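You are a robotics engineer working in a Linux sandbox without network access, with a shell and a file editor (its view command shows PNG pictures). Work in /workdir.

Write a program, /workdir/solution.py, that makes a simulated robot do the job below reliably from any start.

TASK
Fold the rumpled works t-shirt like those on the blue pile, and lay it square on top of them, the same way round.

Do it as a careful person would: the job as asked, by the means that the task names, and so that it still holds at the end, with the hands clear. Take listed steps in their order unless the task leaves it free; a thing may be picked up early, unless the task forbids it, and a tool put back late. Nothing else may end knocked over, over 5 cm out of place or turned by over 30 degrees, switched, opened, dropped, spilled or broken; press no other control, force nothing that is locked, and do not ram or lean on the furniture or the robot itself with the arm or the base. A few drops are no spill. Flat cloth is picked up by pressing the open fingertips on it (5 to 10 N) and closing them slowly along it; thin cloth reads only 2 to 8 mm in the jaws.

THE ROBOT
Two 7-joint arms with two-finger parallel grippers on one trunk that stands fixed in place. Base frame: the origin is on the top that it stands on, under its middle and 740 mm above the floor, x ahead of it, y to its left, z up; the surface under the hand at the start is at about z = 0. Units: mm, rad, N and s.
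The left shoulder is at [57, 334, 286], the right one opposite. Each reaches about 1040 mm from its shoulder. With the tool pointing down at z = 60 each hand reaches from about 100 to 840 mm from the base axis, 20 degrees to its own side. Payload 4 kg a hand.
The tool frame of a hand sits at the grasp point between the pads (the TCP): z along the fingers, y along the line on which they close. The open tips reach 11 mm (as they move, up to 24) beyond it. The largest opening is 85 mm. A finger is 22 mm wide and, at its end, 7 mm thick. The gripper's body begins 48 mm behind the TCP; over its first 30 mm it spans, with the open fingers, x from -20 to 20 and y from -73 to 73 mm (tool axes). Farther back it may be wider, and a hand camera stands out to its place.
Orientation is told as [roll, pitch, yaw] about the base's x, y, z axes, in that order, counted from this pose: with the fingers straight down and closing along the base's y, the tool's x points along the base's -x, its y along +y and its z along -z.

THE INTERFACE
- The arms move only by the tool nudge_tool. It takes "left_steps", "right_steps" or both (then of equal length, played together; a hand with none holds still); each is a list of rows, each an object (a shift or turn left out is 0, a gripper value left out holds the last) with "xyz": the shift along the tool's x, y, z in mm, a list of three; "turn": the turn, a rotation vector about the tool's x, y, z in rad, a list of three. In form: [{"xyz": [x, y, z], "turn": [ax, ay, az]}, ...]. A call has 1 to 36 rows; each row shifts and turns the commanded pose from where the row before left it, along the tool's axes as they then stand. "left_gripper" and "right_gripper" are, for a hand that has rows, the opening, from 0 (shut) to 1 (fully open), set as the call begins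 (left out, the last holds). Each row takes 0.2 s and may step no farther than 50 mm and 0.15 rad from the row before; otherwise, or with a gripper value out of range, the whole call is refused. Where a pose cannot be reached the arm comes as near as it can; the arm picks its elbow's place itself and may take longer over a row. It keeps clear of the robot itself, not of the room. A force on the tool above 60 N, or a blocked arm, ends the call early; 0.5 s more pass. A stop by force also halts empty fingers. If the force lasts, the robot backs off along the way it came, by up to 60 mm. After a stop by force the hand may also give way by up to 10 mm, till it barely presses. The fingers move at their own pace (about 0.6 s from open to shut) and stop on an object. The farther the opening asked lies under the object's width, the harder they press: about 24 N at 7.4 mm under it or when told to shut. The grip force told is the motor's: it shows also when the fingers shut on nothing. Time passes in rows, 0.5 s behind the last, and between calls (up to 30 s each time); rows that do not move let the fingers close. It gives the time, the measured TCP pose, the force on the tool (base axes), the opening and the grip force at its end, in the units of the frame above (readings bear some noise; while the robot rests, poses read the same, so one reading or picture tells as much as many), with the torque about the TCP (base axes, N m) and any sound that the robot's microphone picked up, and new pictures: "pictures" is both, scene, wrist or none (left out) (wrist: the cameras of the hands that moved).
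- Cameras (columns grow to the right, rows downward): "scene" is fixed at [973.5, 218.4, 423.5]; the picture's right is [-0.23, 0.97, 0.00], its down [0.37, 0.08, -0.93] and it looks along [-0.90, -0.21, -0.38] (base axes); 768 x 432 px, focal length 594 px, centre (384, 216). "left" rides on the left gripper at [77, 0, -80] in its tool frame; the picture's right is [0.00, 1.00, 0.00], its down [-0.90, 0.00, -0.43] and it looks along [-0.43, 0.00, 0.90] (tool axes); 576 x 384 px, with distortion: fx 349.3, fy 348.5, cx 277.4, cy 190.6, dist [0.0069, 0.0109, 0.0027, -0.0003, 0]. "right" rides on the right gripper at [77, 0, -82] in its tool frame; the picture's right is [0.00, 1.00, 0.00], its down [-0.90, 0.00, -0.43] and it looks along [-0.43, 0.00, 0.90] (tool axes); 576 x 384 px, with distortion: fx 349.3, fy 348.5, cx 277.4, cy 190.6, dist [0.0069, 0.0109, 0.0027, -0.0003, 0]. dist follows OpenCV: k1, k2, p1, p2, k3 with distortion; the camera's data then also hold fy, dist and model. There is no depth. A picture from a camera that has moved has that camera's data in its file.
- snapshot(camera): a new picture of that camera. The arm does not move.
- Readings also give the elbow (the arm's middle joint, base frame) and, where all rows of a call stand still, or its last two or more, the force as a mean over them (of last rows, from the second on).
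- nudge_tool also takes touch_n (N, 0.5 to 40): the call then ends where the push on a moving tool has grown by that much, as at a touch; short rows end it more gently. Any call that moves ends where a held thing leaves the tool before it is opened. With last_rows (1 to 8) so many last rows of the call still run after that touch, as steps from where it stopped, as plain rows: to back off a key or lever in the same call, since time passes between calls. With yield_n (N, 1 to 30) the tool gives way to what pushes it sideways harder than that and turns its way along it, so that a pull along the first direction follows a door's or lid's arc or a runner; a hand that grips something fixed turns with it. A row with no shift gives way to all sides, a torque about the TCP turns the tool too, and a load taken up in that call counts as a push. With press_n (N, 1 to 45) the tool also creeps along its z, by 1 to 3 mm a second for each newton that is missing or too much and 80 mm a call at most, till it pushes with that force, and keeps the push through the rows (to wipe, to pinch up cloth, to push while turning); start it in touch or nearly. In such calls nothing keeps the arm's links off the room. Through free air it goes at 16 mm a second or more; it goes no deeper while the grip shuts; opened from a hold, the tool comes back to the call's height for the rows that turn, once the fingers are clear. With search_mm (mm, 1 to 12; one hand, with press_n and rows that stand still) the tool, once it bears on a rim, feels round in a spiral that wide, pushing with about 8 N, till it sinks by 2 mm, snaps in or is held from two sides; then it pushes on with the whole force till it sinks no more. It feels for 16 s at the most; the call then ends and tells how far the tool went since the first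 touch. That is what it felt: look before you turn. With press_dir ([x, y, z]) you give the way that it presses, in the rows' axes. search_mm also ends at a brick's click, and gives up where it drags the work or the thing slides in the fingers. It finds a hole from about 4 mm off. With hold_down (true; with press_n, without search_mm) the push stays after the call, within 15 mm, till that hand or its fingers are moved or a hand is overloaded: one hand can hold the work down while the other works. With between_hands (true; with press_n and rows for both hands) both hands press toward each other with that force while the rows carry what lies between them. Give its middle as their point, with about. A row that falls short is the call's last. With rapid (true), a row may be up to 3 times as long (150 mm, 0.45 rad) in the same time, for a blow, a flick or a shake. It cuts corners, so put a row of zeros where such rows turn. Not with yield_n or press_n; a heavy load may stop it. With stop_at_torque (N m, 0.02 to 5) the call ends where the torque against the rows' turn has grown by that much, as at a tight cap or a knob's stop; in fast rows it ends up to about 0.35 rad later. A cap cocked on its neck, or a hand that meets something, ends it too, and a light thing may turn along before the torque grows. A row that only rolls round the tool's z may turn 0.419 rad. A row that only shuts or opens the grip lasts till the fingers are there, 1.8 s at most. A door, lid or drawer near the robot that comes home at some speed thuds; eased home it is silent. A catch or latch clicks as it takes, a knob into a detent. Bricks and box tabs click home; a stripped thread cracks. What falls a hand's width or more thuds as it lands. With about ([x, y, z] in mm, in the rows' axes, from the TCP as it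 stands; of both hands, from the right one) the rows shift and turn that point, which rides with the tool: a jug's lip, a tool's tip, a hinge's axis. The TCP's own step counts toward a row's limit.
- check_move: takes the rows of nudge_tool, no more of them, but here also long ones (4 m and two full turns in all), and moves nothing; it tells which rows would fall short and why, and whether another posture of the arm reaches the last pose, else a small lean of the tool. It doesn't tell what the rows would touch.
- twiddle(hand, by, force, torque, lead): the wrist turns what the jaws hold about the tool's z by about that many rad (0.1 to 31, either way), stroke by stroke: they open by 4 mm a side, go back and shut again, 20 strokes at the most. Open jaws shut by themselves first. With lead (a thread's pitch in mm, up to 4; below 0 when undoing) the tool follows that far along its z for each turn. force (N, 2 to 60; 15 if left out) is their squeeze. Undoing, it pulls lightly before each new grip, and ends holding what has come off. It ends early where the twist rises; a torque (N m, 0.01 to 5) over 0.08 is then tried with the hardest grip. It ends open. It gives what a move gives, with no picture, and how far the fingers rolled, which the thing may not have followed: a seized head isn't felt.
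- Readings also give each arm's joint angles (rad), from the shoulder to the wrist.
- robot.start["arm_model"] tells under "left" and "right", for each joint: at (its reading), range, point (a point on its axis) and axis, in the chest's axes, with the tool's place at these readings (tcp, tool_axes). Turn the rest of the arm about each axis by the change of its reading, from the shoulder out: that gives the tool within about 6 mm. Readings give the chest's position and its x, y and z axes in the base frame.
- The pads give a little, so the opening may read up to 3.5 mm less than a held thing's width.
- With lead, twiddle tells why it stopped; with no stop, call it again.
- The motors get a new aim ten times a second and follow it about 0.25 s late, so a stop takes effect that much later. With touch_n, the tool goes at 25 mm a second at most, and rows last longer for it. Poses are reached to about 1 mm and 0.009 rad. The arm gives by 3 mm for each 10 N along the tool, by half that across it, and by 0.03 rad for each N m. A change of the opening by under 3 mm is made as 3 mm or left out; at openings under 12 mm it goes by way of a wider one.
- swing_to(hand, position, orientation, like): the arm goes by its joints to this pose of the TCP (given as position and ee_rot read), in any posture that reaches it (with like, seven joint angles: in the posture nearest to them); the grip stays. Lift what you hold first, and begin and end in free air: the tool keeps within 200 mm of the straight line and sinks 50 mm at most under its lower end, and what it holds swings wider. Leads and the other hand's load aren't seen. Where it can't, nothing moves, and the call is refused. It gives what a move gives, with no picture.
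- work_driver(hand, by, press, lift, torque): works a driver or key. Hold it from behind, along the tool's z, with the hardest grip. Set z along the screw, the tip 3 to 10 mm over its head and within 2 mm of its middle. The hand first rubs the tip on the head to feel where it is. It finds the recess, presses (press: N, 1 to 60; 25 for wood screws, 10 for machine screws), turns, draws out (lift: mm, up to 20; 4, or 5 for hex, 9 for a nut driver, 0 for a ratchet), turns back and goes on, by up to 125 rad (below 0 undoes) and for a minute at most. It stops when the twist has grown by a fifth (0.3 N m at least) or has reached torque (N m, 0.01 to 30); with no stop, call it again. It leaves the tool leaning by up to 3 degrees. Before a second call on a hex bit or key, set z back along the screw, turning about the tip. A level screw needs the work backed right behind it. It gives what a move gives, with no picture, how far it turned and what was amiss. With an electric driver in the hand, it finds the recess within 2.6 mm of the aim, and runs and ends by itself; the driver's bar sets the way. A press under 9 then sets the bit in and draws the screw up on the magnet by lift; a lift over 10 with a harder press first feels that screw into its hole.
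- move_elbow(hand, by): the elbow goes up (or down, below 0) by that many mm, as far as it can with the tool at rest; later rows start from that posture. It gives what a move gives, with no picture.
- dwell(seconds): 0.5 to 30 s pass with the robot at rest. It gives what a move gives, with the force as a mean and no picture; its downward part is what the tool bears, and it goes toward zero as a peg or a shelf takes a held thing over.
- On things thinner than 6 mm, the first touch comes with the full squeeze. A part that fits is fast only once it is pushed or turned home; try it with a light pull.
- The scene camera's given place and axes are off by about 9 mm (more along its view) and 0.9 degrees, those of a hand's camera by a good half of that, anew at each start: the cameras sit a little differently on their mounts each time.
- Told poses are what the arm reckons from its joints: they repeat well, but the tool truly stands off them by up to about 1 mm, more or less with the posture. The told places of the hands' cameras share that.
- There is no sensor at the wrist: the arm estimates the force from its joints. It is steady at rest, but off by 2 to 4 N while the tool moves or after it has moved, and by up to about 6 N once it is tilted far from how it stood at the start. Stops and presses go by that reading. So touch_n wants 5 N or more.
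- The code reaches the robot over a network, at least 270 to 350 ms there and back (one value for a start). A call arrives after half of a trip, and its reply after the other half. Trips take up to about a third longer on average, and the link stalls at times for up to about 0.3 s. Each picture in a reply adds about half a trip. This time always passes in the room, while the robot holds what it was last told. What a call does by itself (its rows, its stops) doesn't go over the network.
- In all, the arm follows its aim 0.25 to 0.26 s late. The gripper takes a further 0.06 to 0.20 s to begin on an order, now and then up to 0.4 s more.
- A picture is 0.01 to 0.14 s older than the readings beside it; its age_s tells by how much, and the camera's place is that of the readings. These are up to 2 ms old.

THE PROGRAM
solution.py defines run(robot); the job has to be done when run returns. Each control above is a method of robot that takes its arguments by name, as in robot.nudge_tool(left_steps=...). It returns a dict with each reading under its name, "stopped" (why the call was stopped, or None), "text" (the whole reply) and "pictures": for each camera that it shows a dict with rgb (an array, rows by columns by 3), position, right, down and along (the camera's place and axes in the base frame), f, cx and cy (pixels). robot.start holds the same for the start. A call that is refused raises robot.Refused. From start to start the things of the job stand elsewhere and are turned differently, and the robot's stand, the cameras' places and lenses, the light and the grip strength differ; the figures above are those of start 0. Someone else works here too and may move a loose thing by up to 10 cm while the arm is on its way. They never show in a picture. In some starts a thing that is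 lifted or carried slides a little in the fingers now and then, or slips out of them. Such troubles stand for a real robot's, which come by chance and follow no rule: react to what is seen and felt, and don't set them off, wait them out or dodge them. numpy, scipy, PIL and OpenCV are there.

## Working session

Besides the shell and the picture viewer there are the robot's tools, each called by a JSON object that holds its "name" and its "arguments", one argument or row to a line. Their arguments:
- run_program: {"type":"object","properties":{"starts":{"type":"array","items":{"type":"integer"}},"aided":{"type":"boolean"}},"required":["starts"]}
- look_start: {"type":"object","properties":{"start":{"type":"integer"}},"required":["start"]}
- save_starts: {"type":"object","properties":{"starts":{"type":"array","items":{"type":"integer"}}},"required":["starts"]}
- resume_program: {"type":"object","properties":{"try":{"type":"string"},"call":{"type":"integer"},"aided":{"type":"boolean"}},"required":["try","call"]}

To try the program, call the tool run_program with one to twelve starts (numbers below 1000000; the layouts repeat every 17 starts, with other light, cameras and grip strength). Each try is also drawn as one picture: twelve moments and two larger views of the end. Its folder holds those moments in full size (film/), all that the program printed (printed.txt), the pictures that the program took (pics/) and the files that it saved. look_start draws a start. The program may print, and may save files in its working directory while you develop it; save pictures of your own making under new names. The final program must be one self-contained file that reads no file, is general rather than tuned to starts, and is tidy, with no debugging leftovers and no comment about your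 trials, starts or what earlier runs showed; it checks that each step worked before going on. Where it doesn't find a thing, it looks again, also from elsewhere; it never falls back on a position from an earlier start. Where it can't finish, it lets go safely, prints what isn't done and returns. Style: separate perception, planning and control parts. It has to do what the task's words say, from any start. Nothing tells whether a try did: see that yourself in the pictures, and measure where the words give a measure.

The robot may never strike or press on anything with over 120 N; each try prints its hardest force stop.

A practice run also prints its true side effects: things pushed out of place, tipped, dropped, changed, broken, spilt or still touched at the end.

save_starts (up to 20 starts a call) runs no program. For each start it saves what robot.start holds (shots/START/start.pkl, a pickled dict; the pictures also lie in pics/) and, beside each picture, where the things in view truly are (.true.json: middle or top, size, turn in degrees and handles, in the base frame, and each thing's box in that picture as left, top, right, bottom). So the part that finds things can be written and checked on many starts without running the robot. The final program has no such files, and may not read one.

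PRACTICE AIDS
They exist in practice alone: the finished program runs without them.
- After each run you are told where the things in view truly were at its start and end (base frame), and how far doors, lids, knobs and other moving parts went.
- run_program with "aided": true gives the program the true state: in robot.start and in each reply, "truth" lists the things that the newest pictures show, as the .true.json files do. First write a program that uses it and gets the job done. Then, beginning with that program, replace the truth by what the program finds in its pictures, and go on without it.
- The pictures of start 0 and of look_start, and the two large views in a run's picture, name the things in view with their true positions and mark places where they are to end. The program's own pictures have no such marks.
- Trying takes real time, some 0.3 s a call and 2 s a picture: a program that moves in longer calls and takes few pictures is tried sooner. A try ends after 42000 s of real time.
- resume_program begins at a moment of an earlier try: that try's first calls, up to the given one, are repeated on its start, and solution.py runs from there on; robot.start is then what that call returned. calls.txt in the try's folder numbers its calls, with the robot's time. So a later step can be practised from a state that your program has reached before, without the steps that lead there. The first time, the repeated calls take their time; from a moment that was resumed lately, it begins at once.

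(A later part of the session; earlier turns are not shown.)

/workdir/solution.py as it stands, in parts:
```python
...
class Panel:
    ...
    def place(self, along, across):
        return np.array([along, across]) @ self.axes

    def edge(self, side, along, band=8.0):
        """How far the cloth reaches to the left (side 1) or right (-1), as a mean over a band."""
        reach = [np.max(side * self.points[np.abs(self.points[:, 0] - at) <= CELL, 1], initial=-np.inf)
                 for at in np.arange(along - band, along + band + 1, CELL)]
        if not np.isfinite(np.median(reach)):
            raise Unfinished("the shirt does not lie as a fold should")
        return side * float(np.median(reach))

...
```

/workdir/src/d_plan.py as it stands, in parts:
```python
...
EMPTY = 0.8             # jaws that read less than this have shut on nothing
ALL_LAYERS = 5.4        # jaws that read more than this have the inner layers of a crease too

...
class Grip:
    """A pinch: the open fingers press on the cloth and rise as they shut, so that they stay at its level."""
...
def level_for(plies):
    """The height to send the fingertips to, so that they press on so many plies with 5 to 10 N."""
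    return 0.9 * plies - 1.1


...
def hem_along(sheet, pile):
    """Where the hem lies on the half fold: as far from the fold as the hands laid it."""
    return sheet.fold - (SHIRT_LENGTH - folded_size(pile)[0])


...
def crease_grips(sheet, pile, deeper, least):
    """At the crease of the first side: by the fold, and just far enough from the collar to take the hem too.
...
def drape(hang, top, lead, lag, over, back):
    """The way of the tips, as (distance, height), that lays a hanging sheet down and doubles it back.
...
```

```bash
cd /workdir && sed -n 600,795p solution_050.py; diff -r src src_050
```

```text
def crease_grips(sheet, pile, deeper, least):
    """At the crease of the first side: by the fold, and just far enough from the collar to take the hem too.

    Held any farther from it, the collar would droop and land turned under.
    """
    near = np.clip(hem_along(sheet, pile) + 20 + deeper / 2, sheet.collar + 76, sheet.collar + 104)
    opening = 60 + deeper
    return {hand: Grip(sheet.place(along, sheet.edge(1, along) + 7 - opening / 2), 180 + sheet.heading, opening,
                       level_for(8), least=least)
            for hand, along in (("left", sheet.fold - 32), ("right", near))}


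def drape(hang, top, lead, lag, over, back):
    """The way of the tips, as (distance, height), that lays a hanging sheet down and doubles it back.

    The fold comes to lie at distance 0 and the tips end at -top. The free end, `hang` under them,
    comes in from `lead` before its place, trails them by `lag` as it lands, and stays there. The rest
    is laid down at 45 degrees, out to `over` at least, and `back` through (share of the top, height).
    """
    touch = lag - (hang - top - BEND)
    turn = max(over, touch)
    return np.array([(touch - lead, hang + lead), (turn, hang - turn + touch), (turn - 15, top + 10)]
                    + [(-share * top, height) for share, height in back])


def spread_out(way, onward, anchors, floor=0.0):
    """The tips of each hand along a way of (distance, height), given where each one's line has distance 0."""
    return {hand: np.c_[anchor + np.outer(way[:, 0], onward), floor + way[:, 1]] for hand, anchor in anchors.items()}


def folded_size(pile):
    """Length and width to fold to; the thickness of the cloth at the folds is allowed for."""
    return pile.length + 11, pile.width - 4


@dataclass
class Lay:
    """A sheet's way from the pinch, in stages: up till it hangs free, then down; and how the hands draw out of it."""
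    lift: list
    down: list
    away: np.ndarray        # along the table
    rise: float = 0.0       # while they open, so that a lower finger stays off what lies under it


def plan_lay(grips, hoist, tips, yaw, pitch, sweep, rise=0.0):
    """Hoist holds two points for each hand, half way up and right up; tips holds the drape."""
    starts = {hand: grip.shut(hand) for hand, grip in grips.items()}
    ways = {hand: np.vstack([starts[hand][:3] + 60 * UP, hoist[hand], tips[hand]]) for hand in grips}
    paths = routes(starts, ways, yaw, dict.fromkeys(HANDS, pitch))
    stops = (hoist["left"][0], tips["left"][0], tips["left"][2])
    cuts = [1 + int(np.argmin(np.linalg.norm(paths["left"][:, :3] - stop, axis=1))) for stop in stops]
    stages = [dict(zip(paths, parts)) for parts in zip(*(np.split(path, cuts) for path in paths.values()))]
    return Lay(stages[:2], stages[2:], sweep * unit((tips["left"][-1] - tips["left"][-2])[:2]), rise)


def plan_neck(grip, hem):
    """Carry the bunched neck away from the hem, over the rest of the shirt."""
    away = -leftward(hem.across)
    tips = [at_height(grip.point + away * by, z) for by, z in ((60, 92), (180, 127), (290, 85))]
    path = routes({"right": grip.shut("right")}, {"right": tips}, {"right": grip.yaw}, {"right": 0})
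    return Lay([], [path], np.zeros(2))


def plan_half_fold(grips, pile):
    """Hung up by its hem, the shirt is draped beside the pile: face down, and the hem brought back to the shoulders."""
    fold = min(585.0, pile.place(pile.fold, pile.neck)[0] + 14)
    middle = min(-50.0, pile.outline.points[:, 1].min() - 305)
    span = np.linalg.norm(grips["left"].point - grips["right"].point) - 3
    anchors = {hand: np.array([fold, middle + SIDE[hand] * span / 2]) for hand in HANDS}
    hang = SHIRT_LENGTH - 26
    way = drape(hang, hang - folded_size(pile)[0] - BEND, lead=57, lag=99, over=30, back=((0.6, 127), (1, 5)))
    hoist = spread_out(np.array([(390 - fold, 365), (400 - fold, way[0, 1])]), direction(0), anchors)
    tips = spread_out(way, direction(0), anchors)
    return plan_lay(grips, hoist, tips, yaw={"left": 90, "right": 270}, pitch=0, sweep=8)


def plan_first_side(sheet, grips, pile):
    """Turn the left side over onto the back, in a low arc that leaves the rest lying.

    The near hand turns as it goes, so that the corner of the hem swings over ahead of it.
    """
    dragged = np.mean([grip.opening for grip in grips.values()]) / 2 - 8
    tips = {}
    for hand, grip in grips.items():
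        crease = folded_size(pile)[1] / 2 - UNROLLS[hand]
        pinched = sheet.local(grip.point)[1] - sheet.neck
        held = pinched - grip.opening / 2
        travel, flap = pinched - (dragged + 2 * crease - held + 2), held - crease
        way = np.vstack([np.array([(0.06, 0.38), (0.35, 0.85), (0.7, 0.76)]) * (travel, flap), (travel, 18)])
        tips.update(spread_out(way, -sheet.axes[1], {hand: grip.point}))
    yaw = {"left": grips["left"].yaw, "right": grips["right"].yaw + 42}
    paths = routes({hand: grip.shut(hand) for hand, grip in grips.items()}, tips, yaw, dict.fromkeys(HANDS, -30))
    return Lay([], [paths], -32 * sheet.axes[1])


def pleat_spread(sheet, along):
    """How much farther out the crease comes to lie where the shoulder bulges over it in a pleat."""
    return float(np.clip(sheet.edge(1, along) - sheet.edge(1, along + 55) + 4, 0, 8))


def plan_last_drape(sheet, grips, pile):
    """Hung up by its crease, the shirt is draped on the pile, face up and with its second side turned under.

    The hands end low and nearly level, so that the crease is laid down flat instead of falling in a loop.
    """
    half = folded_size(pile)[1] / 2
    shift = (pile.collar + pile.fold - sheet.collar - sheet.fold) / 2 - 8
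    tips, hoist = {}, {}
    for hand, grip in grips.items():
        along, across = sheet.local(grip.point)
        to_middle = across + 28 - grip.opening / 2 - sheet.neck
        if hand == "right":
            to_middle -= pleat_spread(sheet, along)
        way = drape(to_middle + SHIRT_WIDTH / 2, to_middle + half, lead=SLEEVE, lag=42, over=0,
                    back=((0.5, 85), (0.75, 36), (1, 9)))
        anchor = pile.place(along + shift, (pile.left + pile.right) / 2 + half - 4)
        tips.update(spread_out(way, pile.axes[1], {hand: anchor}, pile.z + 6))
        hoist[hand] = np.array([at_height(grip.point, 0.7 * tips[hand][0, 2]),
                                at_height(grip.point + 0.25 * (tips[hand][0, :2] - grip.point), tips[hand][0, 2])])
    return plan_lay(grips, hoist, tips, yaw=dict.fromkeys(HANDS, 180 + pile.heading), pitch=-62, sweep=31, rise=9)


def plan_pats(stack, pile):
    """Places for the fingertips all over the laid shirt, line by line, that press it down to its thickness."""
    lines = [[(along, across) for along in np.linspace(-75, 130, 4)[::way]]
             for across, way in ((85, 1), (-10, -1), (-85, 1))]
    return [Grip(stack.middle + pile.place(*offset), 180 + pile.heading, 42, pile.z + FOLDED_THICKNESS + 1)
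            for line in lines for offset in line]


def plan_withdrawal(starts, away):
    """Out of the cloth along the table at first, then up."""
    way = np.array([np.r_[share * np.asarray(away), z] for share, z in ((0.5, 4), (1, 15), (1.2, 45), (1.2, 90))])
    return routes(starts, {hand: pose[:3] + way for hand, pose in starts.items()},
                  yaw={hand: pose[3] for hand, pose in starts.items()},
                  pitch={hand: 0.7 * pose[4] for hand, pose in starts.items()})


# ======================================================================================
# Control
# ======================================================================================

ROWS_PER_CALL = 36
FULL_OPENING = 85.0


class Arms:
    """Moves the hands along planned poses, and keeps track of what was commanded."""

    def __init__(self, robot):
        self.robot = robot
        self.reply = robot.start
        self.pose = {}
        self.commanded = {}

    def measured(self, hand):
        return (np.array(self.reply[hand + "_position"], float),
                Rotation.from_euler("xyz", self.reply[hand + "_ee_rot"]) * FINGERS_DOWN)

    def swing(self, hand, pose):
        """Take an empty hand to a pose by the arm's joints, into the posture that leaves it the most freedom."""
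        self.reply = self.robot.swing_to(hand=hand, position=tool_centre(pose).tolist(), like=posture(hand, pose),
                                         orientation=(rotation(pose) * FINGERS_DOWN.inv()).as_euler("xyz").tolist())
        self.commanded[hand] = tool_centre(pose), rotation(pose)
        self.follow({hand: pose[None]})

    def steps(self, hand, poses):
        place, turn = self.commanded[hand]
        rows = []
        for pose in poses:
            shift = turn.inv().apply(tool_centre(pose) - place)
            spin = (turn.inv() * rotation(pose)).as_rotvec()
            shift *= min(1, 49.9 / (np.linalg.norm(shift) + 1e-9))
            spin *= min(1, 0.149 / (np.linalg.norm(spin) + 1e-9))
            rows.append({"xyz": shift.tolist(), "turn": spin.tolist()})
            place, turn = place + turn.apply(shift), turn * Rotation.from_rotvec(spin)
        self.commanded[hand] = place, turn
        return rows

    def send(self, rows, opening=None, pictures=False):
        orders = {hand + "_steps": self.steps(hand, poses) for hand, poses in rows.items()}
        for hand, width in (opening or {}).items():
            orders[hand + "_gripper"] = width / FULL_OPENING
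        if pictures:
            orders["pictures"] = "wrist"
        self.reply = self.robot.nudge_tool(**orders)

    def play(self, rows, opening=None, pictures=False, keeping=()):
        """Run rows of poses for one hand or both, going on after a row that fell short; True if they arrived.

        It gives up at a stop by force, and as soon as one of the hands in `keeping` has lost its cloth.
        """
        count = len(next(iter(rows.values())))
        first = mishaps = 0
        while first < count:
diff -r src/d_plan.py src_050/d_plan.py
223,224c223
<     Held any farther from it, the collar would droop and land turned under. The hem lies loose within
<     the crease, so the near hand bites deeper.
---
>     Held any farther from it, the collar would droop and land turned under.
227,230c226,229
<     bites = {"left": (sheet.fold - 32, 12, 56 + deeper / 2, EMPTY), "right": (near, 18, 70 + deeper, least)}
<     return {hand: Grip(sheet.place(along, sheet.edge(1, along) + clear - opening / 2), 180 + sheet.heading, opening,
<                        level_for(8), least=thickness)
<             for hand, (along, clear, opening, thickness) in bites.items()}
---
>     opening = 60 + deeper
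>     return {hand: Grip(sheet.place(along, sheet.edge(1, along) + 7 - opening / 2), 180 + sheet.heading, opening,
>                        level_for(8), least=least)
>             for hand, along in (("left", sheet.fold - 32), ("right", near))}
318c317
<     return float(np.clip(2 * (sheet.edge(1, along) - sheet.edge(1, along + 55)) + 4, 0, 10))
---
>     return float(np.clip(sheet.edge(1, along) - sheet.edge(1, along + 55) + 4, 0, 8))
324,325c323
<     The second fold makes up for what the first has left too wide or too narrow. The hands end low and
<     nearly level, so that the crease is laid down flat instead of falling in a loop.
---
>     The hands end low and nearly level, so that the crease is laid down flat instead of falling in a loop.
328,330d325
<     held = {hand: sheet.local(grip.point) for hand, grip in grips.items()}
<     first_half = np.mean([sheet.edge(1, held[hand][0]) + UNROLLS[hand] for hand in HANDS]) - sheet.neck
<     second_half = half + np.clip((half - first_half) / 2, -6, 6)
334,336c329,333
<         along, across = held[hand]
<         to_middle = across - sheet.neck + (-pleat_spread(sheet, along) if hand == "right" else 0)
<         way = drape(to_middle + SHIRT_WIDTH / 2, to_middle + second_half, lead=SLEEVE, lag=42, over=0,
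---
>         along, across = sheet.local(grip.point)
>         to_middle = across + 28 - grip.opening / 2 - sheet.neck
>         if hand == "right":
>             to_middle -= pleat_spread(sheet, along)
>         way = drape(to_middle + SHIRT_WIDTH / 2, to_middle + half, lead=SLEEVE, lag=42, over=0,
```

```bash
cd /workdir && cp solution_050.py solution.py && diff -r src_040 src_050; cat build.sh; echo ----; cat dev.py; echo ----; cat var.py; echo ----; cat res.py; echo ----; cat x11.py; echo; echo ----; cat x10.py
```

```text
diff -r src_040/a_head.py src_050/a_head.py
7a8
> 5. It is patted smooth.
25a27
> FOLDED_THICKNESS = 20.0
diff -r src_040/c_find.py src_050/c_find.py
6a7
>         self.rgb = rgb
120,122c121,129
< def collar_is_tucked(rgb, stack, pile):
<     """Whether the half of the neck that landed first shows a ridge with a dark hollow before it."""
<     shade = cv2.GaussianBlur(rgb[..., 2].astype(np.float32), (0, 0), 1)
---
> def find_stack(view, pile):
>     """The outline of the pile with the shirt on top of it, or None if that isn't seen whole."""
>     outlines = find_outlines(view, pile.z + FOLDED_THICKNESS)
>     return next((o for o in outlines if o.whole and (o.mask & pile.outline.mask).any()), None)
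> 
> 
> def collar_is_tucked(stack, pile):
>     """Whether the right half of the neck shows a ridge with a dark hollow before it."""
>     shade = cv2.GaussianBlur(stack.rgb[..., 2].astype(np.float32), (0, 0), 1)
124c131
<     neck = (along > 12) & (along < 50) & (across > -55) & (across < 0) & (blueness(rgb) > BLUE)
---
>     neck = (along > 12) & (along < 50) & (across > -55) & (across < 0) & (blueness(stack.rgb) > BLUE)
128,134c135,136
< def find_flaws(view, pile):
<     """What is amiss with the shirt on top, told from the pile as it was before; None if the stack isn't seen whole."""
<     z = pile.z + 18
<     outlines = [o for o in find_outlines(view, z) if (o.mask & pile.outline.mask).any()]
<     if not outlines or not outlines[0].whole:
<         return None
<     stack = outlines[0]
---
> def find_flaws(stack, pile):
>     """What is amiss with the shirt on top of the stack, told from the pile as it was before."""
140c142
<     elif collar_is_tucked(view.overhead(z)[0], stack, pile):
---
>     elif collar_is_tucked(stack, pile):
diff -r src_040/d_plan.py src_050/d_plan.py
226,227c226,227
<     opening = 56 + deeper
<     return {hand: Grip(sheet.place(along, sheet.edge(1, along) + 12 - opening / 2), 180 + sheet.heading, opening,
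---
>     opening = 60 + deeper
>     return {hand: Grip(sheet.place(along, sheet.edge(1, along) + 7 - opening / 2), 180 + sheet.heading, opening,
314a315,319
> def pleat_spread(sheet, along):
>     """How much farther out the crease comes to lie where the shoulder bulges over it in a pleat."""
>     return float(np.clip(sheet.edge(1, along) - sheet.edge(1, along + 55) + 4, 0, 8))
> 
> 
325a331,332
>         if hand == "right":
>             to_middle -= pleat_spread(sheet, along)
332c339,347
<     return plan_lay(grips, hoist, tips, yaw=dict.fromkeys(HANDS, 180 + pile.heading), pitch=-62, sweep=25, rise=9)
---
>     return plan_lay(grips, hoist, tips, yaw=dict.fromkeys(HANDS, 180 + pile.heading), pitch=-62, sweep=31, rise=9)
> 
> 
> def plan_pats(stack, pile):
>     """Places for the fingertips all over the laid shirt, line by line, that press it down to its thickness."""
>     lines = [[(along, across) for along in np.linspace(-75, 130, 4)[::way]]
>              for across, way in ((85, 1), (-10, -1), (-85, 1))]
>     return [Grip(stack.middle + pile.place(*offset), 180 + pile.heading, 42, pile.z + FOLDED_THICKNESS + 1)
>             for line in lines for offset in line]
diff -r src_040/e_control.py src_050/e_control.py
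134a135,152
>     def try_hold(self, grips):
>         """Lift a pinch a little, so that only what is truly held stays in the jaws; let go if that is too little."""
>         self.carry({hand: [raised(self.pose[hand], 30)] for hand in grips})
>         if all(self.holding(hand, grip.least) for hand, grip in grips.items()):
>             return True
>         self.carry({hand: [raised(self.pose[hand], -26)] for hand in grips})
>         self.release(grips)
>         return False
> 
>     def pat(self, hand, pats, clear=50.0):
>         """Press the open fingertips down at one place after another, and lift them clear in between."""
>         self.travel({hand: pats[0].above(hand, 2 * clear)}, opening={hand: pats[0].opening})
>         for pat in pats:
>             pose = pat.pose(hand)
>             if not self.press({hand: [raised(self.pose[hand], clear), raised(pose, clear), pose]}):
>                 break
>         self.move({hand: [raised(self.pose[hand], 2 * clear)]}, ramp=3)
> 
diff -r src_040/f_job.py src_050/f_job.py
142c142
<         for deeper, least in ((0, ALL_LAYERS), (12, ALL_LAYERS), (24, EMPTY), (24, EMPTY)):
---
>         for deeper, least in ((0, ALL_LAYERS), (10, ALL_LAYERS), (20, EMPTY), (20, EMPTY)):
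145c145
<             if self.take(grips, sheet.outline, sheet.z) and self.lay(lay):
---
>             if self.take(grips, sheet.outline, sheet.z) and self.arms.try_hold(grips) and self.lay(lay):
150,151c150,151
<     def inspect(self):
<         """See that the shirt has left the table and lies neatly on the pile."""
---
>     def seek_stack(self):
>         """See that the shirt has left the table; gives the outline of the pile with the shirt on top."""
157,161c157,159
<             flaws = find_flaws(self.view("left"), self.pile)
<             if flaws:
<                 raise Unfinished("the shirt lies on the pile, but " + ", and ".join(flaws))
<             if flaws is not None:
<                 return
---
>             stack = find_stack(self.view("left"), self.pile)
>             if stack is not None:
>                 return stack
163a162,169
>     def smooth(self):
>         self.arms.pat("left", plan_pats(self.seek_stack(), self.pile))
> 
>     def inspect(self):
>         flaws = find_flaws(self.seek_stack(), self.pile)
>         if flaws:
>             raise Unfinished("the shirt lies on the pile, but " + ", and ".join(flaws))
> 
166a173
>         self.smooth()
#!/bin/bash
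# build.sh [extra files...]
cd /workdir; for f in src/?_*.py; do python3 -c "import sys; print(open('$f').read().strip()+'\n\n')"; done | python3 -c "import sys; print(sys.stdin.read().strip())" > solution.py
for f in "$@"; do cat $f >> solution.py; done
python3 -c "import ast; ast.parse(open('solution.py').read())"
----

# ---------------- development only ----------------
import sys, time, contextlib, traceback, pickle
sys.path.insert(0,'/workdir')
import lib
np.set_printoptions(suppress=True, precision=1, linewidth=200)
TUNE=dict(lag_h=99,slack_h=3,near_1=163,deep_1=42,unrolls_right=33,unrolls_left=11,yaw_1=42,pitch_1=30,sweep_1=32,near_2=30,far_2=32,open_2=56,lag_2=42,way_2=((0.5,85),(0.75,36),(1,6)),pitch_2=62,back_2=8,right_2=4,clear=175)
import os,re
try: START=int(re.search(r'start(\d+)',os.getcwd()).group(1))
except Exception: START=-1
try: RUN=int(re.search(r'runs/(\d+)',os.getcwd()).group(1))
except Exception: RUN=-1

def _truth(reply):
    t=reply.get('truth'); t=t.get('things',t) if isinstance(t,dict) else t
    for u in t or []:
        if u['name']=='works t-shirt': return u
class Spy:
    def __init__(s,robot): s.r=robot; s.start=robot.start; s.Refused=robot.Refused; s.n=0
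    def log(s,name,l,kw):
        s.n+=1; rows=len(kw.get('left_steps') or kw.get('right_steps') or [])
        who=[f.name for f in traceback.extract_stack()[:-2] if f.name in vars(Job) or f.name in vars(Arms)]
        print('%d %s[%d] t=%.1f %s'%(s.n,'.'.join(who[1:-1]),rows,l['t'],time.strftime('%H:%M:%S')),l['stopped'] or '',*['| %s %s F%d w%.1f'%(h[0],np.round(l[h+'_position']).astype(int).tolist(),l[h+'_wrist_force'][2],l[h+'_grip_width']) for h in HANDS])
        for k in l:
            if not (k.startswith('left_') or k.startswith('right_') or 'joints allow' in k or k in ('t','text','stopped','truth','pictures','chest position','chest axes','arm_model','stops so far')): print('    !!',k,l[k])
        u=_truth(l)
        if u and kw.get('pictures'): print('      cloth',np.array(u['own_corners']).astype(int).tolist(),'neck',u['neck'],'top',u['top_z'],'c',u['centre'],'size',u.get('size'))
        return l
    def nudge_tool(s,**kw): return s.log('nudge',s.r.nudge_tool(**kw),kw)
    def swing_to(s,**kw):
        try: return s.log('swing',s.r.swing_to(**kw),kw)
        except s.Refused as e: print('    !! swing refused',kw['hand'],np.round(kw['position']),e); raise
    def __getattr__(s,k): return getattr(s.r,k)
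_Panel=Panel.__init__
def _panel(s,o,z):
    _Panel(s,o,z); lg=None if o.logo is None else s.local(o.logo)
    print('      panel z%.0f deg %.1f collar %.0f fold %.0f len %.0f left %.0f right %.0f w %.0f neck %.0f logo'%(z,s.heading,s.collar,s.fold,s.length,s.left,s.right,s.width,s.neck),lg,'full %.2f'%o.fullness,o.whole)
Panel.__init__=_panel
_still=still_there
def still_there(*a):
    r=_still(*a)
    if not r: print('      NOT STILL THERE',a[2])
    return r or TRUST
TRUST=False
_fol=Arms.follow
def _follow(s,rows,**k):
    for h,poses in rows.items():
        p,R=s.measured(h); e=p-tool_centre(poses[-1]); a=np.degrees((rotation(poses[-1]).inv()*R).magnitude())
        if (np.linalg.norm(e)>4 or a>1.2) and not k: print('      OFF',h,e,'%.1f deg'%a,poses[-1])
    return _fol(s,rows,**k)
Arms.follow=_follow
_run=run
def run(robot):
    with open('log.txt','w',buffering=1) as f, contextlib.redirect_stdout(f):
        try:
            u=_truth(robot.start)
            if u:
                k=START%17; TUNE.update(VARIANTS.get(k,{})); print('layout',k,VARIANTS.get(k),os.getcwd())
            _run(Spy(robot))
        except Exception: traceback.print_exc(file=f)
    L=open('log.txt').read().splitlines(); print(*[l[:160] for l in L if 'OFF' in l or '!!' in l or 'Not done' in l or 'Error' in l][:2],L[-1][:150],sep='\n')
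----

VARIANTS={}
_insp0=Job.inspect
def _insp(s):
    try: _insp0(s)
    finally:
        m=s.pile.outline.middle
        s.arms.travel({'right':camera_pose(np.array([m[0],m[1]-480,230.]),90,60)},opening={'right':85},pictures=True)
Job.inspect=_insp
----

# resume harness: rebuild the job's state from an earlier try's pictures
import glob, view as _v
def _pose_of(arms,hand):
    p,R=arms.measured(hand); a=(R*FINGERS_DOWN.inv()).as_euler('ZXY',degrees=True)*[1,1,-1]; a[0]%=360
    q=np.r_[0,0,0,a]; q[:3]=p+TIP*pointing(q); return q
def restore(s,base):
    d='/workdir/runs/%s_start%d'%(base,START); f='/workdir/tmp/state_%s_%d.pkl'%(base,START)
    if not os.path.exists(f):
        P={h:[_v.load(g) for g in sorted(glob.glob(d+'/pics/*_%s.png'%h))[:7]] for h in HANDS}
        m={h:calibrate(P[h][:5]) for h in HANDS}; V=View(P['left'][5],m['left']); o=find_pile(V,30.)
        z=surface_height(V,[View(p,m['left']) for p in P['left'][1:5]],o); pickle.dump((m,z,P['left'][6]),open(f,'wb'))
    s.mount,z,pic=pickle.load(open(f,'rb')); s.pile=Panel(find_pile(View(pic,s.mount['left']),z),z)
    for h in HANDS: s.arms.pose[h]=_pose_of(s.arms,h); s.arms.commanded[h]=s.arms.measured(h)
    u=_truth(s.arms.reply); s.shirt_middle=np.array(u['centre'][:2]) if u else np.array([420,-60.])
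----

VARIANTS={}
def _do(s):
    restore(s,{213:'043'}.get(START,'050')); A=s.arms; sheet=s.seek_sheet()
    print('spread',pleat_spread(sheet,sheet.local(crease_grips(sheet,s.pile,0,0)['right'].point)[0]))
    s.lay_on_pile(sheet); s.inspect()
Job.do=_do

----

VARIANTS={}
BASE='050'
PINCH={'left':(12,56),'right':(12,56)}
def crease_grips(sheet, pile, deeper, least):
    near = np.clip(hem_along(sheet, pile) + 20 + deeper / 2, sheet.collar + 76, sheet.collar + 104)
    return {hand: Grip(sheet.place(along, sheet.edge(1, along) + PINCH[hand][0] - PINCH[hand][1] / 2), 180 + sheet.heading, PINCH[hand][1],
                       level_for(8)) for hand, along in (("left", sheet.fold - 32), ("right", near))}
def _do(s):
    restore(s,BASE); A=s.arms; sheet=s.seek_sheet(); print(PINCH)
    s.lay_on_pile(sheet); s.inspect()
Job.do=_do
```

```bash
cd /workdir && ls runs | tail -40; cat t_end2.py; cat ev.py; for r in runs/052* runs/051* runs/055* runs/056* runs/057*; do echo == $r; cat $r/printed.txt | tail -30; done
```

```text
041_start211
042_start211
043_start104
043_start204
043_start205
043_start210
043_start213
043_start26
044_start213
045_start213
046_start115
046_start205
046_start208
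046_start210
046_start213
046_start214
046_start215
046_start218
047_start213
048_start213
049_start213
050_start306
050_start307
050_start309
050_start312
050_start315
050_start316
050_start317
050_start318
050_start319
050_start320
050_start321
050_start322
051_start309
052_start309
053_start309
054_start312
055_start309
056_start312
057_start213
# t_end2.py BASE RUN... : faces as laid, resumed tries against their base (before patting), contrast raised
import sys,glob,pickle,cv2,numpy as np,view,lib
from ev import S,fix
cols=[]
for d in sum([sorted(glob.glob('runs/%s*'%a)) for a in sys.argv[2:]],[]):
    k=int(d.split('start')[1]); lay=k%17; M,z,pic=pickle.load(open('tmp/state_%s_%d.pkl'%(sys.argv[1],k),'rb'))
    pile=S.Panel(S.find_pile(S.View(pic,M['left']),z),z)
    L=[p for p in map(view.load,sorted(glob.glob(d+'/pics/*_left.png'))) if p['position'][2]>600]; p=L[-2] if d[5:8]==sys.argv[1] else L[-1]
    o=S.find_outlines(S.View(p,M['left']),z+20)[0]; a,c=pile.local(o.points).T; AS=np.array([45,65,85,105,130,160,200,260,320])
    print(d[5:],' '.join('%+3d'%(pile.right-c[abs(a-pile.collar-x)<5].min()) for x in AS),'|',' '.join('%+3d'%(c[abs(a-pile.collar-x)<5].max()-pile.left) for x in AS[[1,5,8]]),'| collar %+d far'%(pile.collar-a.min()),*['%+d'%(a[abs(c-pile.right-y)<5].max()-pile.fold) for y in (250,140,30)])
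    E,PY=lib.EDGE[lay],lib.PILEY[lay]; box=(E-410,E-10,PY-160,PY+160)
    im=view.ortho(fix(p,M['left']),box,1.08,52)[:370,:296,2].astype(float); im=np.clip((im/np.median(im[100:300,60:240])-0.6)*330,0,255).astype(np.uint8)
    cv2.putText(im,d[5:],(3,366),0,0.5,255,1); cols.append(im)
cv2.imwrite('tmp/m.png',np.hstack(cols))
# ev.py RUNPREFIX... : measure finished tries from their own pictures; draws tmp/m.png
import sys,glob,os,pickle,cv2,numpy as np,view,lib
from scipy.spatial.transform import Rotation
from concurrent.futures import ProcessPoolExecutor
src=open('/workdir/solution.py').read().split('# ---------------- development only')[0]
import types; S=types.ModuleType('S'); sys.modules['S']=S; exec(src,S.__dict__)
def fix(p,m):
    told=np.array([p['right'],p['down'],p['along']]).T; A=told@Rotation.from_rotvec(m[:3]).as_matrix()
    return dict(p,right=A[:,0],down=A[:,1],along=A[:,2],position=p['position']+told@m[3:])
def one(d):
    k=int(d.split('start')[1]); lay=k%17
    P={h:[view.load(f) for f in sorted(glob.glob(d+'/pics/*_%s.png'%h))] for h in S.HANDS}
    f='tmp/cal_%s.pkl'%d[5:]
    if not os.path.exists(f): pickle.dump({h:S.calibrate(P[h][:5]) for h in S.HANDS},open(f,'wb'))
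    M=pickle.load(open(f,'rb')); L=[p for p in P['left'] if p['position'][2]>600]; R=[p for p in P['right'] if p['position'][2]>600]
    V=S.View(L[1],M['left']); z=S.surface_height(V,[S.View(p,M['left']) for p in P['left'][1:5]],S.find_pile(V,30.))
    pile=S.Panel(S.find_pile(S.View(L[2],M['left']),z),z); out='%s z%d'%(d[5:],z); sheets=[]
    for p in R[1:]:
        o=S.find_outlines(S.View(p,M['right']),10.,without=pile.footprint(12))
        try: sh=S.find_sheet(o[0],pile)
        except (S.Unfinished,IndexError): continue
        r=sh.reach(1); sheets.append(p); out+=' | %s L%d %d..%d'%('open' if S.side_is_open(sh) else 'turned' if S.side_is_turned(sh,pile) else '???',sh.length,r.min(),r.max())
    V=S.View(L[-1],M['left']); o=S.find_outlines(V,z+20)[0]; o.whole=True; a,c=pile.local(o.points).T; b=a>pile.collar+50
    def mm(v): return '%+d(%+d)'%(np.median(v[v>-20]),v.max())
    out+=' || L%s R%s far%s collar%+d logo%s %s'%(mm((c-pile.left)[b]),mm((pile.right-c)[b]),mm(a-pile.fold),pile.collar-a.min(),None if o.logo is None else np.round(pile.local(o.logo)-pile.local(pile.outline.logo)).astype(int),S.find_flaws(o,pile))
    E,PY=lib.EDGE[lay],lib.PILEY[lay]; box=(E-430,E+10,PY-180,PY+180); res=1.2
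    im=view.ortho(fix(L[-1],M['left']),box,res,52); g=min(1.5,190/np.median(im[100:250,80:220,2])); im=np.clip(im*g,0,255).astype(np.uint8)
    c=np.array([pile.place(x,y) for x,y in ((pile.collar,pile.left),(pile.fold,pile.left),(pile.fold,pile.right),(pile.collar,pile.right))])
    cv2.polylines(im,[np.c_[(box[3]-c[:,1])/res,(box[1]-c[:,0])/res].round().astype(np.int32)],True,(255,0,0),1); cv2.putText(im,d[5:],(3,im.shape[0]-4),0,0.45,(255,0,0),1)
    fl=view.ortho(fix((sheets or R)[-1],M['right']),(200,630,-370,230),2.,12)
    return out,np.vstack([np.clip(fl*g,0,255).astype(np.uint8),im])
if __name__=='__main__':
    ds=sum([sorted(glob.glob('runs/%s*'%a)) for a in sys.argv[1:]],[])
    with ProcessPoolExecutor(6) as ex: res=list(ex.map(one,ds))
    for o,_ in res: print(o)
    ims=[i for _,i in res]
    while len(ims)>6 and len(ims)%6: ims.append(ims[0]*0)
    cv2.imwrite('tmp/m.png',np.vstack([np.hstack(ims[i:i+6]) for i in range(0,len(ims),6)])[:,:,::-1])
== runs/052_start309
Done: the shirt lies folded on the pile.
== runs/051_start309
Done: the shirt lies folded on the pile.
== runs/055_start309
Done: the shirt lies folded on the pile.
== runs/056_start312
Not done: the shirt is not neatly folded on the pile; the shirt lies on the pile, but cloth sticks out of its right edge.
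21 move.play[1] t=207.9 05:42:10  | l [343, 374, 564] F0 w85.1 | r [482, 3, 231] F-1 w84.7
== runs/057_start213
Done: the shirt lies folded on the pile.
```

```bash
cd /workdir && ls runs/040_start* -d; ls runs/040_start$(ls runs | grep ^040 | head -1 | sed 's/.*start//'); head -c 1500 runs/$(ls runs | grep ^040 | head -1)/calls.txt; echo; for r in runs/039* runs/043* runs/044* runs/045* runs/046* runs/047* runs/048* runs/049* runs/051* runs/052* runs/055* runs/056* runs/057*; do echo == $r; grep -E "lay_on_pile|^[0-9]+ (take|try_hold|lay)" $r/log.txt | grep -E "pinch.press|try_hold|lay.carry" | sed -E 's/^([0-9]+) ([a-z_.]+)\[[0-9]+\].* l \[.*\] F-?[0-9]+ (w[0-9.]+) \| r \[.*\] F-?[0-9]+ (w[0-9.]+)/\3,\4/' | tr '\n' ' '; echo; done
```

```text
runs/040_start204
runs/040_start205
runs/040_start206
runs/040_start207
runs/040_start208
runs/040_start209
runs/040_start210
runs/040_start211
runs/040_start212
runs/040_start213
runs/040_start216
runs/040_start217
calls.txt
film
film.png
pics
printed.txt
solution.py
1 7.3 s swing_to
2 15.2 s swing_to
3 18.8 s nudge_tool
4 22.7 s nudge_tool
5 26.5 s nudge_tool
6 30.1 s nudge_tool
7 34.3 s swing_to
8 35.6 s nudge_tool
9 39.3 s swing_to
10 40.8 s swing_to
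11 42.1 s nudge_tool
12 43.6 s swing_to
13 44.8 s swing_to
14 46.0 s nudge_tool
15 49.6 s swing_to
16 50.9 s nudge_tool
17 53.2 s nudge_tool
18 55.6 s nudge_tool
19 56.7 s nudge_tool
20 59.5 s nudge_tool
21 62.2 s nudge_tool
22 63.3 s swing_to
23 66.4 s swing_to
24 68.2 s nudge_tool
25 76.3 s swing_to
26 80.2 s swing_to
27 81.5 s nudge_tool
28 83.8 s nudge_tool
29 85.3 s nudge_tool
30 86.8 s nudge_tool
31 89.9 s nudge_tool
32 94.0 s nudge_tool
33 97.8 s nudge_tool
34 100.9 s nudge_tool
35 103.6 s nudge_tool
36 107.7 s swing_to
37 116.0 s swing_to
38 117.9 s nudge_tool
39 121.8 s swing_to
40 125.8 s swing_to
41 127.0 s nudge_tool
42 129.4 s nudge_tool
43 131.1 s nudge_tool
44 132.8 s nudge_tool
45 136.1 s nudge_tool
46 138.8 s nudge_tool
47 144.1 s swing_to
48 149.0 s swing_to
49 150.8 s nudge_tool
50 156.0 s swing_to
51 160.7 s swing_to
52 162.0 s nudge_tool
53 164.3 s nudge_tool
54 165.7 s nudge_tool
55 167.3 s nudge_tool
56 170.4 s nudge_tool
57 174.7 s nudge_tool
58 178.2 s nudge_tool
59 181.2 s nudge_tool
60 184.2 s nudge_tool
61 191.2 s swing_to
62 195.6 s swing_to
63 197.3 s nudge_tool
64 198.7 s nudge_tool

== runs/039_start102
w57.7,w56.8 w19.7,w19.1 w8.4,w7.2 w8.1,w6.7 w7.5,w6.4 w7.2,w6.4 w7.2,w6.4 
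== runs/039_start104
w57.5,w56.8 w20.4,w19.0 w7.5,w8.5 w4.4,w8.2 w4.4,w7.5 w4.1,w7.5 w3.7,w7.5 
== runs/039_start115
w56.8,w56.8 w18.9,w18.9 w8.1,w6.9 w7.1,w6.4 w7.1,w6.4 w6.9,w6.4 w6.9,w6.4 
== runs/039_start119
w56.3,w56.3 w19.6,w19.6 w6.8,w7.3 w6.4,w6.8 w6.4,w6.8 w5.9,w6.4 w5.9,w6.8 
== runs/039_start121
w57.0,w56.2 w19.6,w18.5 w7.0,w6.3 w6.7,w5.9 w6.7,w5.5 w6.7,w5.5 w6.7,w5.2 
== runs/039_start132
w56.8,w56.8 w19.2,w20.0 w7.2,w8.0 w6.8,w7.2 w6.8,w6.8 w6.8,w6.8 w6.4,w6.8 
== runs/043_start104
w56.8,w56.8 w20.1,w19.0 w7.1,w7.5 w6.1,w7.1 w6.1,w7.1 w6.1,w6.8 w5.4,w7.1 
== runs/043_start204
w56.8,w57.2 w19.6,w19.6 w6.4,w8.8 w4.8,w8.0 w4.8,w7.6 w4.8,w7.2 w4.8,w7.2 
== runs/043_start205
w57.1,w56.9 w20.8,w21.1 w9.2,w8.8 w7.9,w7.9 w7.6,w7.9 w7.6,w7.9 w7.6,w7.9 
== runs/043_start210
w57.1,w56.9 w19.9,w19.2 w7.2,w6.8 w6.8,w6.5 w6.8,w6.5 w6.8,w6.5 w6.8,w6.8 
== runs/043_start213
w56.8,w57.3 w20.0,w20.8 w7.2,w6.4 w5.1,w4.8 w4.8,w4.8 w4.8,w4.8 w4.8,w4.8 
== runs/043_start26
w56.8,w57.2 w19.6,w20.8 w7.5,w8.1 w7.2,w6.8 w7.2,w6.4 w6.8,w6.4 w6.8,w6.4 
== runs/044_start213

== runs/045_start213

== runs/046_start115
w60.5,w60.5 w20.0,w19.1 w11.5,w9.2 w11.5,w8.7 w11.3,w8.7 w11.3,w8.7 w10.3,w8.5 w9.9,w8.5 
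== runs/046_start205
w60.8,w60.8 w19.9,w20.8 w8.4,w8.8 w7.6,w7.9 w7.6,w7.9 w7.6,w7.9 w7.2,w7.6 w7.2,w7.6 
== runs/046_start208
w60.3,w60.3 w18.8,w16.8 w8.4,w7.2 w8.1,w7.2 w8.1,w6.7 w8.1,w6.7 w8.1,w6.7 w7.5,w6.7 
== runs/046_start210
w60.4,w60.4 w20.4,w20.4 w9.6,w8.4 w8.8,w7.9 w8.8,w7.9 w8.8,w7.9 w8.4,w7.6 w8.8,w7.6 
== runs/046_start213
w61.1,w60.5 w20.3,w19.2 w8.3,w8.3 w7.7,w8.0 w7.2,w8.0 w7.2,w7.7 w7.2,w7.7 w7.2,w7.7 
== runs/046_start214
w61.3,w60.8 w20.8,w20.0 w9.2,w8.9 w8.9,w7.6 w8.4,w7.6 w8.4,w7.3 w8.4,w7.3 w8.9,w7.6 
== runs/046_start215
w60.5,w60.8 w18.2,w19.5 w7.7,w9.0 w7.0,w8.3 w7.0,w8.3 w7.0,w8.3 w7.0,w8.0 w7.0,w8.3 
== runs/046_start218
w60.7,w60.3 w18.5,w18.5 w7.8,w8.9 w7.0,w8.9 w7.0,w8.5 w6.7,w7.8 w6.7,w7.8 w6.7,w7.8 
== runs/047_start213

== runs/048_start213

== runs/049_start213
w61.6,w60.8 w20.0,w19.5 w8.0,w8.0 w7.2,w7.7 w7.2,w7.7 w7.2,w7.2 w7.2,w7.2 w7.2,w7.2 
== runs/051_start309
w56.9,w60.8 w19.2,w18.4 w6.8,w7.2 w6.0,w7.2 w6.0,w7.2 w6.0,w7.2 w6.0,w7.2 w5.5,w7.2 
== runs/052_start309
w56.4,w56.9 w18.4,w18.8 w7.2,w6.0 w6.8,w6.0 w6.5,w6.0 w6.5,w5.5 w6.5,w5.5 w6.5,w5.5 
== runs/055_start309
w56.4,w70.8 w19.2,w19.6 w7.2,w7.9 w6.5,w7.6 w6.5,w7.6 w6.5,w7.6 w6.5,w7.6 w6.5,w7.6 
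== runs/056_start312
w56.8,w70.8 w18.7,w20.5 w6.4,w7.9 w5.9,w7.9 w5.9,w7.9 w5.9,w7.7 w5.9,w7.7 w5.5,w7.7 
== runs/057_start213
w56.8,w70.7 w20.0,w20.3 w7.7,w8.8 w6.1,w8.0 w6.1,w8.0 w6.1,w7.7 w5.1,w7.7 w4.8,w7.7 
```

```bash
cd /workdir && cp -r src src_057exp && cp src_050/*.py src/ && python3 - <<'E'
p='src/d_plan.py'; s=open(p).read()
a=s.index('def crease_grips'); b=s.index('def drape(')
s=s[:a]+'''def crease_grips(sheet, pile, deeper, least):
    """At the crease of the first side: by the fold, and just far enough from the collar to take the hem too.

    Held any farther from it, the collar would droop and land turned under. The bite is no deeper than
    it has to be, since a deep one skews the layers and wrinkles the face.
    """
    near = np.clip(hem_along(sheet, pile) + 20 + deeper / 2, sheet.collar + 76, sheet.collar + 104)
    opening = 56 + deeper
    return {hand: Grip(sheet.place(along, sheet.edge(1, along) + 12 - opening / 2), 180 + sheet.heading, opening,
                       level_for(8), least=thickness)
            for hand, along, thickness in (("left", sheet.fold - 32, EMPTY), ("right", near, least))}


'''+s[b:]
s=s.replace("ALL_LAYERS = 5.4        # jaws that read more than this have the inner layers of a crease too","ALL_LAYERS = 5.4        # jaws that read more than this have the hem within a crease too")
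open(p,'w').write(s)
E
diff -r src src_050; cat replay.py | head -40; ./build.sh && python3 -m pyflakes solution.py 2>&1 | head
```

```text
diff -r src/d_plan.py src_050/d_plan.py
22c22
< ALL_LAYERS = 5.4        # jaws that read more than this have the hem within a crease too
---
> ALL_LAYERS = 5.4        # jaws that read more than this have the inner layers of a crease too
223,224c223
<     Held any farther from it, the collar would droop and land turned under. The bite is no deeper than
<     it has to be, since a deep one skews the layers and wrinkles the face.
---
>     Held any farther from it, the collar would droop and land turned under.
227,230c226,229
<     opening = 56 + deeper
<     return {hand: Grip(sheet.place(along, sheet.edge(1, along) + 12 - opening / 2), 180 + sheet.heading, opening,
<                        level_for(8), least=thickness)
<             for hand, along, thickness in (("left", sheet.fold - 32, EMPTY), ("right", near, least))}
---
>     opening = 60 + deeper
>     return {hand: Grip(sheet.place(along, sheet.edge(1, along) + 7 - opening / 2), 180 + sheet.heading, opening,
>                        level_for(8), least=least)
>             for hand, along in (("left", sheet.fold - 32), ("right", near))}
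# stand-in robot: exact moves, pictures replayed from an earlier try
import sys,glob,numpy as np,view,traceback
from scipy.spatial.transform import Rotation as R
import solution as S
class Refused(Exception): pass
class Fake:
    Refused=Refused
    def __init__(s,d,lose=None,force=None,order=None):
        s.P={h:[view.load(f) for f in sorted(glob.glob(d+'/pics/*_%s.png'%h))] for h in S.HANDS}
        s.P['right'][-1]=dict(s.P['right'][-3],rgb=np.full_like(s.P['right'][0]['rgb'],128)); s.P['left'][-1]=s.P['left'][-3]
        if order: order(s.P)
        s.p={h:np.array([450.,280*S.SIDE[h],290]) for h in S.HANDS}; s.R={h:S.FINGERS_DOWN for h in S.HANDS}; s.w=dict(left=85,right=85); s.n=0; s.lose=lose; s.force=force
        s.start=s.reply(S.HANDS)
    def reply(s,pics=(),stopped=None):
        r={'stopped':stopped,'text':'','pictures':{h:(s.P[h].pop(0) if len(s.P[h])>1 else s.P[h][0]) for h in pics}}
        for h in S.HANDS: r.update({h+'_position':s.p[h].copy(),h+'_ee_rot':(s.R[h]*S.FINGERS_DOWN.inv()).as_euler('xyz'),h+'_grip_width':s.w[h]})
        return r
    def note(s,rows):
        s.n+=1; who=[f.name for f in traceback.extract_stack() if f.name in vars(S.Job) or f.name in vars(S.Arms)]
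        if V and V[0]<=s.n<=V[1]: print(s.n,'.'.join(who[1:-1]),rows,*[(np.round(s.p[h]).astype(int).tolist(),round(s.w[h])) for h in S.HANDS])
    def swing_to(s,hand,position,orientation,like):
        s.p[hand]=np.array(position); s.R[hand]=R.from_euler('xyz',orientation)*S.FINGERS_DOWN; s.note(0); return s.reply()
    def nudge_tool(s,pictures=None,**k):
        hs=[h for h in S.HANDS if h+'_steps' in k]; assert len({len(k[h+'_steps']) for h in hs})==1; cut=s.n+1 in (s.lose,s.force)
        for h in hs:
            rows=k[h+'_steps']; assert 1<=len(rows)<=36
            for r in rows[:len(rows)//2 if cut else None]:
                assert np.linalg.norm(r['xyz'])<=50 and np.linalg.norm(r['turn'])<=0.15
                s.p[h]=s.p[h]+s.R[h].apply(r['xyz']); s.R[h]=s.R[h]*R.from_rotvec(r['turn'])
            if h+'_gripper' in k: s.w[h]=max(7,85*k[h+'_gripper'])
        if s.n+1==s.lose: s.w['right']=0
        s.note(len(rows)); return s.reply(hs if pictures else (),'force' if s.n==s.force else 'lost' if cut else None)
d='runs/037_start20'
V=(59,99); S.run(Fake(d))
print('--- loss in the hoist'); V=(31,38); S.run(Fake(d,lose=32))
print('--- force stop in the drape'); V=(58,99); S.run(Fake(d,force=59))
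python3.13: No module named pyflakes
```

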